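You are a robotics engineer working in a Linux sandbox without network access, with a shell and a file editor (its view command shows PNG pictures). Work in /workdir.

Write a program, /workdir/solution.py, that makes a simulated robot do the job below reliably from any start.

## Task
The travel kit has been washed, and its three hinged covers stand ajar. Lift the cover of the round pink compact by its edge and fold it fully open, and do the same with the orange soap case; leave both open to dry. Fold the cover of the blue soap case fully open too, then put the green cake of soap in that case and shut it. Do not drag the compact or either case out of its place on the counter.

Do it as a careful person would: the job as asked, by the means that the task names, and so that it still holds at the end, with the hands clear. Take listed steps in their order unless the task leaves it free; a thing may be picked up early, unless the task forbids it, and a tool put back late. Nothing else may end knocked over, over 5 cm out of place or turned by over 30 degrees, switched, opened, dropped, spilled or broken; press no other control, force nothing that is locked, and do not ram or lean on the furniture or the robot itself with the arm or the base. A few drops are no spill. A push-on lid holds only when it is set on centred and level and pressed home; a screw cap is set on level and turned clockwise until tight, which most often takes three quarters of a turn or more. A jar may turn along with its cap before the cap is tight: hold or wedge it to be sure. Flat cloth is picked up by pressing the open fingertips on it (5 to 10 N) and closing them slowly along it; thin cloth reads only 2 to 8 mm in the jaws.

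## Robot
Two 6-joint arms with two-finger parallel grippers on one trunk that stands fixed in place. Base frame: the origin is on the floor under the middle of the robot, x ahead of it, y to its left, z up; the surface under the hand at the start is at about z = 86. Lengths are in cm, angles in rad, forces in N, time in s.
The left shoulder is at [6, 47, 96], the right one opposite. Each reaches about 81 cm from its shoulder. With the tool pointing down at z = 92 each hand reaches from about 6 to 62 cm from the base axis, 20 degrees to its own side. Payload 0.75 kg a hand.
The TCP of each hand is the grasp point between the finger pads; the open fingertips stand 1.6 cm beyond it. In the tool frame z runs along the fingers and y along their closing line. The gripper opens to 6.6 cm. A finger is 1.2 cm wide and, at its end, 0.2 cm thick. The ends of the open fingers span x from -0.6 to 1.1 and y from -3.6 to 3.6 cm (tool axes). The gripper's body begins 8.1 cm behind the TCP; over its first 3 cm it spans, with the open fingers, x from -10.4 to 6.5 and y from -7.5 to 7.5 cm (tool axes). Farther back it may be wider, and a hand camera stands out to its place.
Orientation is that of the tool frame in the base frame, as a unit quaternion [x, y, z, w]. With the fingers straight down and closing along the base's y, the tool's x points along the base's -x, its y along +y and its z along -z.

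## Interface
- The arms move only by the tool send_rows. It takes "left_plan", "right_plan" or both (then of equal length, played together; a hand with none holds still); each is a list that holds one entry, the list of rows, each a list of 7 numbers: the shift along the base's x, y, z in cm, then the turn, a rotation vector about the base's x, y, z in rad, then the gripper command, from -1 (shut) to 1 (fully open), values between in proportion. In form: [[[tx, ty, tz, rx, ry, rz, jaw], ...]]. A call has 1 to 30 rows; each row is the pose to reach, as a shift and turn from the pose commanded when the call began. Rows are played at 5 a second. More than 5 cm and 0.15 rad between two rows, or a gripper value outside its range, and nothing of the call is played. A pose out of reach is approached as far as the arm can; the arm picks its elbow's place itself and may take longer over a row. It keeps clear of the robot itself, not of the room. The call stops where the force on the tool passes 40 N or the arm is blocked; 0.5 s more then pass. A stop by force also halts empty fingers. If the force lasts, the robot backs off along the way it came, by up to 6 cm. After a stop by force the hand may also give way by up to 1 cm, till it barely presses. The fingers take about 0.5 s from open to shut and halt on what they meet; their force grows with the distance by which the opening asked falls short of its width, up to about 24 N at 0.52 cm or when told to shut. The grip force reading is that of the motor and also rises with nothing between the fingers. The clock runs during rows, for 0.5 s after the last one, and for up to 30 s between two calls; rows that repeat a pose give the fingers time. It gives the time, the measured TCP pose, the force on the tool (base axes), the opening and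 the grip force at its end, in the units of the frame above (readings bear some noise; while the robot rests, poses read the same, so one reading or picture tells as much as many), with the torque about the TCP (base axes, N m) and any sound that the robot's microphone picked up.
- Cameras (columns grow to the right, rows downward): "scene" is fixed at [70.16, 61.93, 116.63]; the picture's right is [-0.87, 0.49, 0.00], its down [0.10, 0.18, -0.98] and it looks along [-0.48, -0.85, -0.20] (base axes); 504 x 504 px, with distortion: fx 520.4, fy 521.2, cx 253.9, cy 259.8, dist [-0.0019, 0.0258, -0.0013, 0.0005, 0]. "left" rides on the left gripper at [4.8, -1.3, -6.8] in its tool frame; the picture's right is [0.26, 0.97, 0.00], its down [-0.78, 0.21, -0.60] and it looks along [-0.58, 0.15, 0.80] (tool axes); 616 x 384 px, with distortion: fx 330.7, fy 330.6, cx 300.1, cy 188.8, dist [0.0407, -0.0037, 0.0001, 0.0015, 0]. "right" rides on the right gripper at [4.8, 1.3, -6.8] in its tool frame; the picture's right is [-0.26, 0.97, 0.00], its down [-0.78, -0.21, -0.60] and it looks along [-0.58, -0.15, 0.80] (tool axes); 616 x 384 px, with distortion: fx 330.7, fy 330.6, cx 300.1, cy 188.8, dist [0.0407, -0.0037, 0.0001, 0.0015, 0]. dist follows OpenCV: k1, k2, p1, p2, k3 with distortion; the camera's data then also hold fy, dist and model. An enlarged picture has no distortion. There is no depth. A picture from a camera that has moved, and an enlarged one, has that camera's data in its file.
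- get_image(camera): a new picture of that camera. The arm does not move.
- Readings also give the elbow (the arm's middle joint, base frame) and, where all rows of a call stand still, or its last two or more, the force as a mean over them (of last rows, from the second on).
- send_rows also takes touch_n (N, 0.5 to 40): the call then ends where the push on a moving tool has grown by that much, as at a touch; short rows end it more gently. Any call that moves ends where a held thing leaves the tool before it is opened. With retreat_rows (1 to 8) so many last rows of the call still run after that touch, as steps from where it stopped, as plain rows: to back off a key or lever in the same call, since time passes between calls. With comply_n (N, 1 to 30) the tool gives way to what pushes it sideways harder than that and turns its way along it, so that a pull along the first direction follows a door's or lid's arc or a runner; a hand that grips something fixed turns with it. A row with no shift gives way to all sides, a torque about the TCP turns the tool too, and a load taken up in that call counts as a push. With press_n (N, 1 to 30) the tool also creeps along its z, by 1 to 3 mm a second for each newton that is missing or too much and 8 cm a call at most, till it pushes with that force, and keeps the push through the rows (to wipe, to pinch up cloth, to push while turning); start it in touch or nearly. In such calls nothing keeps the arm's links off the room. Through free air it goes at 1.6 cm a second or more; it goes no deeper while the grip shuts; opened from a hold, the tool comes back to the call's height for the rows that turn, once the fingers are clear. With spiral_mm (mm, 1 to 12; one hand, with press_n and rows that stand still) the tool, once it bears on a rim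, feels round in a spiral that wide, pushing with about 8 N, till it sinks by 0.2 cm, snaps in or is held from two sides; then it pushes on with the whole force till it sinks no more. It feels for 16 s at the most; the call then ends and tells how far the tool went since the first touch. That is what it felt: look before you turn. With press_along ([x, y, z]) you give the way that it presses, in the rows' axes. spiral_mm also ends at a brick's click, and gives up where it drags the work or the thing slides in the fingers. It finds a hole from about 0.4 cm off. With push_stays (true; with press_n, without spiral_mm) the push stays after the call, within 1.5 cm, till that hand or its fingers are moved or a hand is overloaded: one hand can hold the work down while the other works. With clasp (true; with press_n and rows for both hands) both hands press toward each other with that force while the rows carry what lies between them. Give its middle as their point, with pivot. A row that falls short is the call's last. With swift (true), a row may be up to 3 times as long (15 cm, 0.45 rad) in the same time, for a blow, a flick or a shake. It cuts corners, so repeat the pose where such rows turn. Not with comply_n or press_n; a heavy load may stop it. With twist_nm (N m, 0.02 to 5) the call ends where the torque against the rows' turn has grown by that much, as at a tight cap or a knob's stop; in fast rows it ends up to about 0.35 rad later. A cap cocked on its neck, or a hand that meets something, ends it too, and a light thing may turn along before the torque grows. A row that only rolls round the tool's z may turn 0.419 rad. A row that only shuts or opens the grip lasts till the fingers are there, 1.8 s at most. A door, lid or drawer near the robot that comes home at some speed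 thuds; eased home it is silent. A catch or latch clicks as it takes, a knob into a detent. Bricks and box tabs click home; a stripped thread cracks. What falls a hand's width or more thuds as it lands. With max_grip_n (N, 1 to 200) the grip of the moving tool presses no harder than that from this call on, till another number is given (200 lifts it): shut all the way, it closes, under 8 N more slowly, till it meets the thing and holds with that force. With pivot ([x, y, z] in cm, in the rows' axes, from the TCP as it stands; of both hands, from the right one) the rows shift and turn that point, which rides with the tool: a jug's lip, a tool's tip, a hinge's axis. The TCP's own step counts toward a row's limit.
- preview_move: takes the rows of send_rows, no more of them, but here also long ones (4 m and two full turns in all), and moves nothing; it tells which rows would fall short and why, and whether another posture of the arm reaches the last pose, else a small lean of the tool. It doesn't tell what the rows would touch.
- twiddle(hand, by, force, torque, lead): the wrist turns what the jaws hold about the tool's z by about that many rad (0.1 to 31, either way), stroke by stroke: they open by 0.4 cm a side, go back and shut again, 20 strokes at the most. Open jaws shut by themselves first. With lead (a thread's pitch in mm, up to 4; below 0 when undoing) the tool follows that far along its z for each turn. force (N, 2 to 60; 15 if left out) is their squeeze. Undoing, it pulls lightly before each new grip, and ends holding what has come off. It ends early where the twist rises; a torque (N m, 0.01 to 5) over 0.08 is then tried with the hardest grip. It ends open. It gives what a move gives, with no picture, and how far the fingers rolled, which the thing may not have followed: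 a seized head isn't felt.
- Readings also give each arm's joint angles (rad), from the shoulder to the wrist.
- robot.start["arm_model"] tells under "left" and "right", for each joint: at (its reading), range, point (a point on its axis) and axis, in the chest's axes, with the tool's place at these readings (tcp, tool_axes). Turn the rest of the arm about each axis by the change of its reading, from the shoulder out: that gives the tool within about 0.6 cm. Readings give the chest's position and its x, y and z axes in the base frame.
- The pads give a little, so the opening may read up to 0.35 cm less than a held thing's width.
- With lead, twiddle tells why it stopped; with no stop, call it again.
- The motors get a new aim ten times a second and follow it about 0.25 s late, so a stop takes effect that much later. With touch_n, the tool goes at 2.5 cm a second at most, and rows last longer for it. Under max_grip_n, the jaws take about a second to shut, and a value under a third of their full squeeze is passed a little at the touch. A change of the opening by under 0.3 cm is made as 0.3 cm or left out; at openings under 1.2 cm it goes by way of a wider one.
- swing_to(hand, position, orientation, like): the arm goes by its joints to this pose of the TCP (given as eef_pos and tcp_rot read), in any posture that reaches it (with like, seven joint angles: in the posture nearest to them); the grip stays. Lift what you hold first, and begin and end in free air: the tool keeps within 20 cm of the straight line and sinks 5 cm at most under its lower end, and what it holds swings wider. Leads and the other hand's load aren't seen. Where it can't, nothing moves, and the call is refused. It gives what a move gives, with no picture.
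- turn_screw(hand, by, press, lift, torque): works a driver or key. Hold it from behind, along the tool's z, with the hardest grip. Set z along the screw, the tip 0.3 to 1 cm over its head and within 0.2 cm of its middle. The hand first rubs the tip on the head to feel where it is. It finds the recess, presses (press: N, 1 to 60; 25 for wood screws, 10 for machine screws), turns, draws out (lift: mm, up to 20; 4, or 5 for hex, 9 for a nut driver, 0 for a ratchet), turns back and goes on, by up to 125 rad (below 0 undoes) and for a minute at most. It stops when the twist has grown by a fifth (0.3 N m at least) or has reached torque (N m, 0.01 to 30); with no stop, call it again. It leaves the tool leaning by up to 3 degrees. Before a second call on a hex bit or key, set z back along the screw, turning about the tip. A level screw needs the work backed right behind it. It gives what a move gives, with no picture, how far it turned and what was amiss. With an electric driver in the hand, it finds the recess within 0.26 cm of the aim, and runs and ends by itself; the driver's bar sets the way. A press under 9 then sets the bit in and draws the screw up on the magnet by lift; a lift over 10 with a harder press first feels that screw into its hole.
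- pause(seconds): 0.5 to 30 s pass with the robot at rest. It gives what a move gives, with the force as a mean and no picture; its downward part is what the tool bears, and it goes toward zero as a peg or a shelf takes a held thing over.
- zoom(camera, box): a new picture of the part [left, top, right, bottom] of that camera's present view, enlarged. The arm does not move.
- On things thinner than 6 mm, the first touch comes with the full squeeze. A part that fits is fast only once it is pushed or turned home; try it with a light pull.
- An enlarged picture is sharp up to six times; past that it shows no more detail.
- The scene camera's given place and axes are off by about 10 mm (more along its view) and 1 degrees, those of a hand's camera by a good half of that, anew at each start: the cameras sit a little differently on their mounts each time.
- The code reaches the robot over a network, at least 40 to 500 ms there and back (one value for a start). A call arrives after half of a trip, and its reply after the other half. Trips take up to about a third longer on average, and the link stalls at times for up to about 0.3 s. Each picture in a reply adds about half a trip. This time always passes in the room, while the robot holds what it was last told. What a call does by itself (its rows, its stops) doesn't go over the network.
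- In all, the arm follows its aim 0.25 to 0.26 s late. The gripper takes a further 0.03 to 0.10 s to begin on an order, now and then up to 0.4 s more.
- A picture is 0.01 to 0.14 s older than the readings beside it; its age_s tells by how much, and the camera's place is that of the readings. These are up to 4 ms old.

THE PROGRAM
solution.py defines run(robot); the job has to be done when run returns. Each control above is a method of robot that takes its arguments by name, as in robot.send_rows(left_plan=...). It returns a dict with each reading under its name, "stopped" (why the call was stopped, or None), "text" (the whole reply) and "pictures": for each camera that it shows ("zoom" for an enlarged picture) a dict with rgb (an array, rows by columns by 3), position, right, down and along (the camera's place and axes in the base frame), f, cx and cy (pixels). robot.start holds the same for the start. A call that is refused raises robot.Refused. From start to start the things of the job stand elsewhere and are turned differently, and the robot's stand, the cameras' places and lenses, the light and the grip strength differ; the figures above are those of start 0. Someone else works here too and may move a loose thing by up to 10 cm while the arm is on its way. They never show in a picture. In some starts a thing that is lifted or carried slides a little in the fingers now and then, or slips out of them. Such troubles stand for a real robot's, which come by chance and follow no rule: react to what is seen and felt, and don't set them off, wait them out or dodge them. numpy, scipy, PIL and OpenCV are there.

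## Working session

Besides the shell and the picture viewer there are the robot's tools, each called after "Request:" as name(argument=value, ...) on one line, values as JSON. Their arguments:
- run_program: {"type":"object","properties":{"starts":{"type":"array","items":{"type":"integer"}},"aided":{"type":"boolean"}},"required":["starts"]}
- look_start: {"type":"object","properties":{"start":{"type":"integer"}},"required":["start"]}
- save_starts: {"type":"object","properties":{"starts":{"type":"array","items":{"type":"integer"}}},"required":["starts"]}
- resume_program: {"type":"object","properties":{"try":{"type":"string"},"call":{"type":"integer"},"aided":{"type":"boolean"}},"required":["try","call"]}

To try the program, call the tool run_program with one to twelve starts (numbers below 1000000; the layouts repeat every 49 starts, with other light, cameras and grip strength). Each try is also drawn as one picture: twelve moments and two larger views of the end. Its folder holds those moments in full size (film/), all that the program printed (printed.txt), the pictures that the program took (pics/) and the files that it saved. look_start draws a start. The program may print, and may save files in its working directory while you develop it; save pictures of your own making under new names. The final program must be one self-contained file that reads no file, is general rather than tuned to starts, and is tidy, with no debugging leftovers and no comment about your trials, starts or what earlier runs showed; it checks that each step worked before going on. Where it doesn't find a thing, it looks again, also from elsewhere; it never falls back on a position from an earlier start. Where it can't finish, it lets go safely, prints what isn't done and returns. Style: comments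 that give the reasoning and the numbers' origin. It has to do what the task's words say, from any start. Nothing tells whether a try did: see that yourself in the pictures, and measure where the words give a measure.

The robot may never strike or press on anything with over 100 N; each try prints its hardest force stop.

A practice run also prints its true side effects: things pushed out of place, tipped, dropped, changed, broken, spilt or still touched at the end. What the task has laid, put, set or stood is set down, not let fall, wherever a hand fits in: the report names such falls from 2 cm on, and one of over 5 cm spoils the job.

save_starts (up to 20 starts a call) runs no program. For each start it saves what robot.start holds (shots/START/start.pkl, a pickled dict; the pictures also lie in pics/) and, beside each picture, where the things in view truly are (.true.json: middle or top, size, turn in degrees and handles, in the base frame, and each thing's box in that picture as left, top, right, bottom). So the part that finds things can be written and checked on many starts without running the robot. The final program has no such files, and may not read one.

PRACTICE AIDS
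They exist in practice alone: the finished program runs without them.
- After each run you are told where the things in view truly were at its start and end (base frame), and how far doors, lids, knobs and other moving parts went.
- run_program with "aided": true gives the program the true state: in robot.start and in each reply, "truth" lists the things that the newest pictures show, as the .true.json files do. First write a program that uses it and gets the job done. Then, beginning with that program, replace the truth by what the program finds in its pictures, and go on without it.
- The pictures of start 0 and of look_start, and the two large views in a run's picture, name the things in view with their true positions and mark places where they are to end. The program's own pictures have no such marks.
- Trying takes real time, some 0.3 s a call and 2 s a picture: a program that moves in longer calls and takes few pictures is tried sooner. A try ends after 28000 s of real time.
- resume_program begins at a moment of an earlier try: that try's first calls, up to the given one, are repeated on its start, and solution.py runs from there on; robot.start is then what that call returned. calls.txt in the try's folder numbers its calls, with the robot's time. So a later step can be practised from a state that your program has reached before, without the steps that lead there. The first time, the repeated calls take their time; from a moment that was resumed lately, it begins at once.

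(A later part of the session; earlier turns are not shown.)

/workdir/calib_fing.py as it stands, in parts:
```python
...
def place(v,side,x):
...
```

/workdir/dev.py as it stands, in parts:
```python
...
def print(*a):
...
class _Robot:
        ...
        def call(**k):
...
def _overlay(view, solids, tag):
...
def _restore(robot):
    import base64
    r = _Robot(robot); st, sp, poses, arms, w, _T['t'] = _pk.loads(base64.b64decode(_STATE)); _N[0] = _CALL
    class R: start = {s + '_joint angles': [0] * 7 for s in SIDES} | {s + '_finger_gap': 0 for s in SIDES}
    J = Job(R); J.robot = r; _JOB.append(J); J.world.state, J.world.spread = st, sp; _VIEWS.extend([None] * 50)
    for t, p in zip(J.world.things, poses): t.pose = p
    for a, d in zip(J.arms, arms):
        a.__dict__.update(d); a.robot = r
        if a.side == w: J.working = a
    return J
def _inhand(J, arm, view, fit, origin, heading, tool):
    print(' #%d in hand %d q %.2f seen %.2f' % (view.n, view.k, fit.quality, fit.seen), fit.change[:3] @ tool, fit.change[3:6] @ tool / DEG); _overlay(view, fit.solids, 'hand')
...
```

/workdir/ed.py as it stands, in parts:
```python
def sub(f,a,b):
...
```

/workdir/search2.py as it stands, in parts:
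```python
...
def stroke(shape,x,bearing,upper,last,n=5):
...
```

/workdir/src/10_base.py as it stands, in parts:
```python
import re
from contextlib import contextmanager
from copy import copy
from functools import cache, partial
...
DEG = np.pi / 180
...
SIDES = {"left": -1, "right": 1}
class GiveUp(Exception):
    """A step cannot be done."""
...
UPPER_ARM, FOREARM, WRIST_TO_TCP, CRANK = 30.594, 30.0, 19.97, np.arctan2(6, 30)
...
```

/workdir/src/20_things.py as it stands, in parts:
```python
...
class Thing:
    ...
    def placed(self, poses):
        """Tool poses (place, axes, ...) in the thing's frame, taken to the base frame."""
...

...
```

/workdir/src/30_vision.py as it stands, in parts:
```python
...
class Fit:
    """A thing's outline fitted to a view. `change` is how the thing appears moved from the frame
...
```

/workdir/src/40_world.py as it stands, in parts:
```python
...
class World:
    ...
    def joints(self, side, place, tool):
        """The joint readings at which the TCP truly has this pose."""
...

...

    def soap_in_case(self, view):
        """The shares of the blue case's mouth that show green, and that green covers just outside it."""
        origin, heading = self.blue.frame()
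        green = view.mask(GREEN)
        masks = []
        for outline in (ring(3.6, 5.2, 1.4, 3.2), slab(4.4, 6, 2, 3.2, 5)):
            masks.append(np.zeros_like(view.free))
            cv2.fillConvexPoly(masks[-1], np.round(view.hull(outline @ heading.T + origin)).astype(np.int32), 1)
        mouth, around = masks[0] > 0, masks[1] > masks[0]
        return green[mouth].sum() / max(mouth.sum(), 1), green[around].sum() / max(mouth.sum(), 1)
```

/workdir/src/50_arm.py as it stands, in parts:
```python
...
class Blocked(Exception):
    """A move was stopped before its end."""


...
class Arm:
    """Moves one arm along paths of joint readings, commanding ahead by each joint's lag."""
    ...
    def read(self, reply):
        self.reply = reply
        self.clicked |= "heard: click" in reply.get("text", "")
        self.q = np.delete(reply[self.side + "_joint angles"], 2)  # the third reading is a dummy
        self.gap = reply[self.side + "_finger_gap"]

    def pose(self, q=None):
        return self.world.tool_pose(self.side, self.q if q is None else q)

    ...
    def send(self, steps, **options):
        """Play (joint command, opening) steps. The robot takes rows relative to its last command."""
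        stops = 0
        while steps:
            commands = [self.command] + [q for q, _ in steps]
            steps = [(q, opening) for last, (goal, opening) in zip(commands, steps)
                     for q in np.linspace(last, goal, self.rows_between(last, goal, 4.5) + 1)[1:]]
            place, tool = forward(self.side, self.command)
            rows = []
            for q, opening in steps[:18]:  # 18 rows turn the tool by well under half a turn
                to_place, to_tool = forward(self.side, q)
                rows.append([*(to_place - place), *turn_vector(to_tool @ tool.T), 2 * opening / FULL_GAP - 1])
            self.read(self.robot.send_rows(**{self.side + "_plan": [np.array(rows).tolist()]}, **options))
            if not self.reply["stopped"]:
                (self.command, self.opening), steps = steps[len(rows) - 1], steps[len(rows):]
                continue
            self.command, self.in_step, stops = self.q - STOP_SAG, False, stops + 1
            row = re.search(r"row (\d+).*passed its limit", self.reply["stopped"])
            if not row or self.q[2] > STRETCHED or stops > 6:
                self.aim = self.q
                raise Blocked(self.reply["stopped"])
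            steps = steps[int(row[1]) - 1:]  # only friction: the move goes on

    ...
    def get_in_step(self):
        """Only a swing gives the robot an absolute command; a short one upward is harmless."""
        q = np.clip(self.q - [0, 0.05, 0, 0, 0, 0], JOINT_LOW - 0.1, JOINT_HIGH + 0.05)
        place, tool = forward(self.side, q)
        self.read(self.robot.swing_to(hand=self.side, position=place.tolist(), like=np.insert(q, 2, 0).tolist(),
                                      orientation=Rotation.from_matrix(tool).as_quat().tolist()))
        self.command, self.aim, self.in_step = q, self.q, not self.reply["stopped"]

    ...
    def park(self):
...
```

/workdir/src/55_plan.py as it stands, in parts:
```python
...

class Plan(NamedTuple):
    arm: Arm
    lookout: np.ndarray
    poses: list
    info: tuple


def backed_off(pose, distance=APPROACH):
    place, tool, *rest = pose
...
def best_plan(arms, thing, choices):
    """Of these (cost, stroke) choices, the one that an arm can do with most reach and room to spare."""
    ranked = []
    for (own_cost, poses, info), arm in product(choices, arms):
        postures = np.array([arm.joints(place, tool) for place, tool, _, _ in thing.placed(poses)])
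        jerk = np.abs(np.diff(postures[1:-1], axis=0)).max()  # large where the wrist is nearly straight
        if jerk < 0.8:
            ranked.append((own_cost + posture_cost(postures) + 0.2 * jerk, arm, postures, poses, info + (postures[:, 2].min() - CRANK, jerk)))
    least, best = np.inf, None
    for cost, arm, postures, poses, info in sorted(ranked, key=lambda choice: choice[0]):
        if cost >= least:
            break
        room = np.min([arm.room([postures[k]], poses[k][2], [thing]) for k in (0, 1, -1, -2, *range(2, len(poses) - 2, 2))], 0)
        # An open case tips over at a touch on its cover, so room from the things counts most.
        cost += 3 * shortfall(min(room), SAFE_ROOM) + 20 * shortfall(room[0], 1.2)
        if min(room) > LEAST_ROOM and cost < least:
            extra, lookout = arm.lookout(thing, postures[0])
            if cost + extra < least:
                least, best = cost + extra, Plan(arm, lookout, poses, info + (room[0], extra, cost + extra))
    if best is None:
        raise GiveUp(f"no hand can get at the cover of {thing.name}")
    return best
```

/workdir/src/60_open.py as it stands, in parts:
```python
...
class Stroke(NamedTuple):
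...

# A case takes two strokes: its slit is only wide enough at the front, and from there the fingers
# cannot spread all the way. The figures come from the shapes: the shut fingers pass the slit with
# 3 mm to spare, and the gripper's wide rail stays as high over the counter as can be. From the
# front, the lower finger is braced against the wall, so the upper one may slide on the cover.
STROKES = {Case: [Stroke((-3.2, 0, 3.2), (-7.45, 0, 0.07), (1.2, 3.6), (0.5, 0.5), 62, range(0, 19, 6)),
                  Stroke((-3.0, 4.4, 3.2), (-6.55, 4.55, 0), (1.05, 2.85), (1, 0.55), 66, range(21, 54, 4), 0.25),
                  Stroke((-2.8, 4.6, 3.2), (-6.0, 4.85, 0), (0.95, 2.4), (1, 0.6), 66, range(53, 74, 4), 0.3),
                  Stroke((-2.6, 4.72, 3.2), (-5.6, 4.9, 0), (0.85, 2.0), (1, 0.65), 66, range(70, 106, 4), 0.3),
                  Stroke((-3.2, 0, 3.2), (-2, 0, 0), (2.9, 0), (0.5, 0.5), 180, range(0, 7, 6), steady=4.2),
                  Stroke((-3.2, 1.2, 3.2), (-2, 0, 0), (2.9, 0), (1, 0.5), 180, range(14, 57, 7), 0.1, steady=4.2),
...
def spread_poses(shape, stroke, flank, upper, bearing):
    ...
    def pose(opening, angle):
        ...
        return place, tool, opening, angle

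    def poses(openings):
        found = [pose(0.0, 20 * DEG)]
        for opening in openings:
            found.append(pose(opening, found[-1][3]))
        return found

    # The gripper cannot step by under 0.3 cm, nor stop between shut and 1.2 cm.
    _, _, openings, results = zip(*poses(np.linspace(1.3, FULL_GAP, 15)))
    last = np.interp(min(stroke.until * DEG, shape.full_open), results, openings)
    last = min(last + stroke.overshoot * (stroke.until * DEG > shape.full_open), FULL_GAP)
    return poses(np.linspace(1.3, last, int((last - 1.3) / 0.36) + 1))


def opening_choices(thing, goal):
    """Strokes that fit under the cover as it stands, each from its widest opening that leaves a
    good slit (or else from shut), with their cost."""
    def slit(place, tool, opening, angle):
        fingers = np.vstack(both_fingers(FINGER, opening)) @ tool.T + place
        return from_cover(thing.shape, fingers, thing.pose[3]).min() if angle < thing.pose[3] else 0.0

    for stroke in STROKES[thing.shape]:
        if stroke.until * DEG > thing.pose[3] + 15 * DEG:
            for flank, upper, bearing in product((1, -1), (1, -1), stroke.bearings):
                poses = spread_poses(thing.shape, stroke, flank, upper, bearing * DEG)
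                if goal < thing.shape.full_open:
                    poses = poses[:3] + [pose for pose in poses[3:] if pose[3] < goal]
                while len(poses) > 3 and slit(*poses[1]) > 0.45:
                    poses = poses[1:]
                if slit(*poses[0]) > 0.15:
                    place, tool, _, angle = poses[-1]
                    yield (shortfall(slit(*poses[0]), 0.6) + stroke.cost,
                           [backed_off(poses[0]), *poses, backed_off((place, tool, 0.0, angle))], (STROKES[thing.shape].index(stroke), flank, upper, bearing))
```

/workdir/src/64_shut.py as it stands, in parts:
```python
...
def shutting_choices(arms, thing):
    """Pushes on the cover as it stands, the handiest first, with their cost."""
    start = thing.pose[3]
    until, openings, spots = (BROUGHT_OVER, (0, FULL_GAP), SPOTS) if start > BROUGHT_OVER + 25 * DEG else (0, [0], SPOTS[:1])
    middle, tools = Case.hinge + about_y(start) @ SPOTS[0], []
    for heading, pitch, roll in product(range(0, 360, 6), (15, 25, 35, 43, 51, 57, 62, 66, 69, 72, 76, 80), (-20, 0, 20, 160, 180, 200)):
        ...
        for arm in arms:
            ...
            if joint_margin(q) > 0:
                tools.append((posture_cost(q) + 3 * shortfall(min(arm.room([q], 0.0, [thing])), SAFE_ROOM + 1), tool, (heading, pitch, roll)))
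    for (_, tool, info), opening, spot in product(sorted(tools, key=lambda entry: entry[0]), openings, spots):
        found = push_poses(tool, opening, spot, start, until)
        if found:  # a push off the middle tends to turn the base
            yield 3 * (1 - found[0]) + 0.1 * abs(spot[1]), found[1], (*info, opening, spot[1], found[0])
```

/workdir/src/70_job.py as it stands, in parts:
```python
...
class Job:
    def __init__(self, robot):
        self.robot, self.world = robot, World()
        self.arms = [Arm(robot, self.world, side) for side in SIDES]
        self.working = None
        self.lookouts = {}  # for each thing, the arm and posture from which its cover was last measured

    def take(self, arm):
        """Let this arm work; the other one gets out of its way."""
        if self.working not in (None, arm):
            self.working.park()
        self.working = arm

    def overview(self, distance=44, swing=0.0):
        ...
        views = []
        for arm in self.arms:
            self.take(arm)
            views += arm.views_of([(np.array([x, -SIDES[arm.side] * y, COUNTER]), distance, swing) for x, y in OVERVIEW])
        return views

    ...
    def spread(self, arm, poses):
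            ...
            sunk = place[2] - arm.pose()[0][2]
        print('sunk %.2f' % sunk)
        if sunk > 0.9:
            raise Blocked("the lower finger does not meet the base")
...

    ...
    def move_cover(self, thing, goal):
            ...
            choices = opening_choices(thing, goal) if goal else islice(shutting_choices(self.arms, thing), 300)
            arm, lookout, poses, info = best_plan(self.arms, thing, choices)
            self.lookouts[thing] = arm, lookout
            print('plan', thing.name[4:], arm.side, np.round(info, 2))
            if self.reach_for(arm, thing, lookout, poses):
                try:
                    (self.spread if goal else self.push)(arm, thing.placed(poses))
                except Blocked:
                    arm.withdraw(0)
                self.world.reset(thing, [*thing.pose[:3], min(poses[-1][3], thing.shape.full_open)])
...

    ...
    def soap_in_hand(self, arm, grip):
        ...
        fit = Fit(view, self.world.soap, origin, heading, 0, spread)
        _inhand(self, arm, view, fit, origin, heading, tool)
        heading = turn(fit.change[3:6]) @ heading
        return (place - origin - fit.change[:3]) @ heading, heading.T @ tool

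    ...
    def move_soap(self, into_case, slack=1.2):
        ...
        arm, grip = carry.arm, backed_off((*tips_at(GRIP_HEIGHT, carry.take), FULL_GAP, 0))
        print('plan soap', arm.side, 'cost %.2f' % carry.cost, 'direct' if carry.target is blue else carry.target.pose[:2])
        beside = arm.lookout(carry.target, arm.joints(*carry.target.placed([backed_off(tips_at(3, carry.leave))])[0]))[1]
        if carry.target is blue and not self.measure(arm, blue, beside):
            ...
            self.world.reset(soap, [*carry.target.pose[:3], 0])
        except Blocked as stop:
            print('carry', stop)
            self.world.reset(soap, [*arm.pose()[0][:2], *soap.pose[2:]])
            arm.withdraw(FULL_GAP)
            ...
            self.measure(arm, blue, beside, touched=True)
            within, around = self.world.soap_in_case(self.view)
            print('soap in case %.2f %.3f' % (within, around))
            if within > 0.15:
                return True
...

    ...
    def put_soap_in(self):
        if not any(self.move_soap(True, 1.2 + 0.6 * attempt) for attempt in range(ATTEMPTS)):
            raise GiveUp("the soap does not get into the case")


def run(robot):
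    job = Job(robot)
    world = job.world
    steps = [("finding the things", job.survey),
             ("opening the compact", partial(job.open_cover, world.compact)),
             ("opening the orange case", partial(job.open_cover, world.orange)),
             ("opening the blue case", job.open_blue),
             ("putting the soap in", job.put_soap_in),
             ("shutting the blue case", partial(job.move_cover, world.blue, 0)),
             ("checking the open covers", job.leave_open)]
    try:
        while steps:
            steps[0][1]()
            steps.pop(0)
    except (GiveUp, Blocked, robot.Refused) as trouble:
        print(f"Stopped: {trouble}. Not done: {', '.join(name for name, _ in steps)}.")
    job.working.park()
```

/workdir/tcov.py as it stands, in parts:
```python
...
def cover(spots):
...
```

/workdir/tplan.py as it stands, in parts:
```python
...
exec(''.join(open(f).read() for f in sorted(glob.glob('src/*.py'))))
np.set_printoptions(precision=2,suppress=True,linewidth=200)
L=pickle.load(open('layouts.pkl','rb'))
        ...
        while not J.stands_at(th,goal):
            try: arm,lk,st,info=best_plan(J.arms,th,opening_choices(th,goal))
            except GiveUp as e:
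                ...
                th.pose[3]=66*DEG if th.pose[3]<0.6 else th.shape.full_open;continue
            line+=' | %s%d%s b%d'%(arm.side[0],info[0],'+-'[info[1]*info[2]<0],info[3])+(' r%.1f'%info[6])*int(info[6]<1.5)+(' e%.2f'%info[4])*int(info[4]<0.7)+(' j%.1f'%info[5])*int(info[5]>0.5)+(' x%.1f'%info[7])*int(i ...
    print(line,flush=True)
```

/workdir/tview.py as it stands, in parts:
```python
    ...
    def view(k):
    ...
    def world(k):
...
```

```bash
cd /workdir && cp -r src src_bak_1230 && python3 - <<'E'
from ed import sub
# planning: no debug info
sub('55_plan.py','''class Plan(NamedTuple):
    arm: Arm
    lookout: np.ndarray
    poses: list
    info: tuple


''','')
sub('55_plan.py','''    """Of these (cost, stroke) choices, the one that an arm can do with most reach and room to spare."""''','''    """Of these (cost, stroke) choices, the one that an arm can do with most reach and room to spare.
    Gives that arm, a lookout for measuring the thing, and the stroke."""''')
sub('55_plan.py','for (own_cost, poses, info), arm in','for (own_cost, poses), arm in')
sub('55_plan.py',', arm, postures, poses, info + (postures[:, 2].min() - CRANK, jerk)))',', arm, postures, poses))')
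sub('55_plan.py','for cost, arm, postures, poses, info in sorted','for cost, arm, postures, poses in sorted')
sub('55_plan.py','Plan(arm, lookout, poses, info + (room[0], extra, cost + extra))','(arm, lookout, poses)')
sub('60_open.py',''', (STROKES[thing.shape].index(stroke), flank, upper, bearing))''',')')
sub('64_shut.py',', tool, (heading, pitch, roll)))',', tool))')
sub('64_shut.py','for (_, tool, info), opening','for (_, tool), opening')
sub('64_shut.py',', found[1], (*info, opening, spot[1], found[0])',', found[1]')
sub('70_job.py',"arm, lookout, poses, info = best_plan","arm, lookout, poses = best_plan")
sub('70_job.py',"            print('plan', thing.name[4:], arm.side, np.round(info, 2))\n","")
sub('70_job.py',"        print('sunk %.2f' % sunk)\n","")
sub('70_job.py',"        _inhand(self, arm, view, fit, origin, heading, tool)\n","")
sub('70_job.py',"""        print('plan soap', arm.side, 'cost %.2f' % carry.cost, 'direct' if carry.target is blue else carry.target.pose[:2])\n""","")
sub('70_job.py',"""        except Blocked as stop:
            print('carry', stop)
""","""        except Blocked:
""")
sub('70_job.py',"""            print('soap in case %.2f %.3f' % (within, around))
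""","")
E
python3 - <<'E'
s=open('/workdir/dev.py').read()
s=s[:s.index('def _inhand(')]+'''_fit = Fit.__init__
def _fi(s, view, *a): _fit(s, view, *a); _T['fit'] = s; _T['fitview'] = view
Fit.__init__ = _fi
_sih = Job.soap_in_hand
def _sih2(J, arm, grip):
    r = _sih(J, arm, grip); fit, view, tool = _T['fit'], _T['fitview'], arm.pose()[1]
    print(' #%d in hand %d q %.2f seen %.2f' % (view.n, view.k, fit.quality, fit.seen), fit.change[:3] @ tool, fit.change[3:6] @ tool / DEG); _overlay(view, fit.solids, 'hand'); return r
Job.soap_in_hand = _sih2
def _bl(s, *a): Exception.__init__(s, *a); print('blocked', *a)
Blocked.__init__ = _bl
_sic = World.soap_in_case
def _sic2(s, view): r = _sic(s, view); print('soap in case', np.round(r, 3)); return r
World.soap_in_case = _sic2
exec_info = {}
_sp = spread_poses
def spread_poses(shape, stroke, flank, upper, bearing):
    P = _sp(shape, stroke, flank, upper, bearing)
    for p in P: exec_info[id(p[0])] = (STROKES[shape].index(stroke), flank, upper, round(bearing / DEG))
    return P
def _info(arm, thing, poses):
    Q = np.array([arm.joints(p, t) for p, t, _, _ in thing.placed(poses)])
    room = np.min([arm.room([q], p[2], [thing]) for q, p in zip(Q, poses)], 0)
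    return (*exec_info.get(id(poses[1][0]), (-1, 0, poses[1][2], np.arccos(-poses[1][1][2, 2]) / DEG)), Q[:, 2].min() - CRANK, np.abs(np.diff(Q[1:-1], axis=0)).max(), room[0], room[1])
_bp = best_plan
def best_plan(arms, thing, choices):
    arm, lookout, poses = r = _bp(arms, thing, choices)
    print('plan', thing.name[4:], arm.side, np.round(_info(arm, thing, poses), 2)); return r
_pls = plan_soap
def plan_soap(world, *a):
    carry, _ = r = _pls(world, *a)
    print('plan soap', carry.arm.side, 'cost %.2f' % carry.cost, 'direct' if carry.target is world.blue else carry.target.pose[:2]); return r
'''
open('/workdir/dev.py','w').write(s)
s=open('/workdir/tplan.py').read()
s=s.replace("np.set_printoptions","_d=open('dev.py').read();exec(_d[_d.index('exec_info = {}'):_d.index('_bp = best_plan')])\nnp.set_printoptions")
s=s.replace("try: arm,lk,st,info=best_plan(J.arms,th,opening_choices(th,goal))","try: arm,lk,st=best_plan(J.arms,th,opening_choices(th,goal));info=_info(arm,th,st)")
s=s.replace("+(' x%.1f'%info[7])*int(info[7]>0.5)","+(' c%.1f'%info[7])*int(info[7]<0.5)")
open('/workdir/tplan.py','w').write(s)
E
timeout 200 python3 tplan.py 0 20
```

```text
 0 | r0+ b50 | l0- b6 | l4+ b0 | r0- b6 | r5+ b42
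20 | r0+ b56 | l0- b6 | l4+ b0 | l1+ b53 r0.0 e0.60 | l10+ b61
```

```bash
cd /workdir && python3 - <<'E'
from ed import sub
sub('10_base.py','''import re
from contextlib import contextmanager
''','''"""Opens the compact and both soap cases of the travel kit, puts the soap into the blue case and shuts it.

Things are found and measured by fitting their outlines to pictures of the hand cameras, and the same
fits calibrate the arms. Every move on a thing is planned in that thing's frame, is preceded by a fresh
look at it, and is followed by another that checks the result. Lengths are in cm, angles in rad.
"""
import re
from contextlib import contextmanager, suppress
''')
sub('40_world.py','''    def soap_in_case(self, view):
        """The shares of the blue case's mouth that show green, and that green covers just outside it."""
''','''    def soap_in_case(self, view):
        """Whether the soap lies down in the blue case: seen from above, it then fills a third to a half
        of the case's mouth, and none of it shows over the rim."""
''')
sub('40_world.py','''        return green[mouth].sum() / max(mouth.sum(), 1), green[around].sum() / max(mouth.sum(), 1)''',
'''        return green[mouth].sum() > 0.15 * mouth.sum() > 3 * green[around].sum()''')
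sub('70_job.py','''            within, around = self.world.soap_in_case(self.view)
            if within > 0.15:
''','''            if self.world.soap_in_case(self.view):
''')
sub('70_job.py','''            raise GiveUp("the soap does not get into the case")
''','''            raise GiveUp("the soap does not get into the case")

    def rest(self):
        """Draw the working arm back. Each move on a thing has let go of it by now, blocked or not."""
        with suppress(Blocked):
            self.working.park()

    def persist(self, step):
        """Do a step. It goes by what it sees, so it can be begun again if a move on the way is blocked."""
        for _ in range(2):
            with suppress(Blocked):
                return step()
            self.rest()
        return step()
''')
sub('70_job.py','''            steps[0][1]()
''','''            job.persist(steps[0][1])
''')
sub('70_job.py','''    except (GiveUp, Blocked, robot.Refused) as trouble:''','''    except (GiveUp, Blocked) as trouble:''')
sub('70_job.py','''    job.working.park()
''','''    job.rest()
''') if False else None
s=open('src/70_job.py').read()
assert s.rstrip().endswith('job.working.park()')
open('src/70_job.py','w').write(s.rstrip()[:-len('job.working.park()')]+'job.rest()\n')
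sub('70_job.py','''        self.robot, self.world = robot, World()
        self.arms = [Arm(robot, self.world, side) for side in SIDES]
        self.working = None
''','''        self.world = World()
        self.arms = [Arm(robot, self.world, side) for side in SIDES]
        self.working = self.arms[0]
        self.view = None  # the last picture from a lookout
''')
sub('70_job.py','''        if self.working not in (None, arm):
''','''        if self.working is not arm:
''')
sub('70_job.py','''        for arm in self.arms:
            arm.park()
''','''        for arm in reversed(self.arms):
            arm.park()
''') if False else None
sub('50_arm.py','''    def pose(self, q=None):''','''    def call(self, control, **arguments):
        try:
            self.read(getattr(self.robot, control)(**arguments))
        except self.robot.Refused as refusal:
            self.aim = self.q
            raise Blocked(refusal) from refusal

    def pose(self, q=None):''')
sub('50_arm.py','''            self.read(self.robot.send_rows(**{self.side + "_plan": [np.array(rows).tolist()]}, **options))
''','''            self.call("send_rows", **{self.side + "_plan": [np.array(rows).tolist()]}, **options)
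''')
sub('50_arm.py','''        self.read(self.robot.swing_to(hand=self.side, position=place.tolist(), like=np.insert(q, 2, 0).tolist(),
                                      orientation=Rotation.from_matrix(tool).as_quat().tolist()))
''','''        self.call("swing_to", hand=self.side, position=place.tolist(), like=np.insert(q, 2, 0).tolist(),
                  orientation=Rotation.from_matrix(tool).as_quat().tolist())
''')
sub('50_arm.py','''        self.reply = reply
        self.clicked''','''        self.reply = reply
        self.clicked''')
sub('50_arm.py','''    """A move was stopped before its end."""''','''    """A move was refused, or stopped before its end."""''')
sub('60_open.py','''    # The gripper cannot step by under 0.3 cm, nor stop between shut and 1.2 cm.''','''    # The gripper makes no step of under 0.3 cm, and reaches openings under 1.2 cm by way of a wider one.''')
sub('60_open.py','''# A case takes two strokes: its slit is only wide enough at the front, and from there the fingers
# cannot spread all the way. The figures come from the shapes: the shut fingers pass the slit with
# 3 mm to spare, and the gripper's wide rail stays as high over the counter as can be. From the
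# front, the lower finger is braced against the wall, so the upper one may slide on the cover.
''','''# A case takes two strokes: its slit is only wide enough near the front, and from there the fingers
# cannot spread all the way. There is a stroke for each side that a hand may have to come from. The
# figures come from the shapes: the shut fingers pass the slit with 3 mm to spare, the lower tip comes
# down inside the walls, the upper one keeps out of the crack at the hinge, and the gripper's wide
# rail stays as high over the counter as can be. In a second stroke from the front, the lower finger
# is braced against the wall, so the upper one may slide on the cover.
''')
E
sed -i 's/J.robot = r; _JOB/_JOB/' dev.py; sed -i 's/print(.soap in case., np.round(r, 3))/print("soap in case", r)/' dev.py; ./build.sh dev && grep -n "self.robot" src/70_job.py; python3 -m pyflakes solution.py 2>&1 | head
```

```text
python3.13: No module named pyflakes
```

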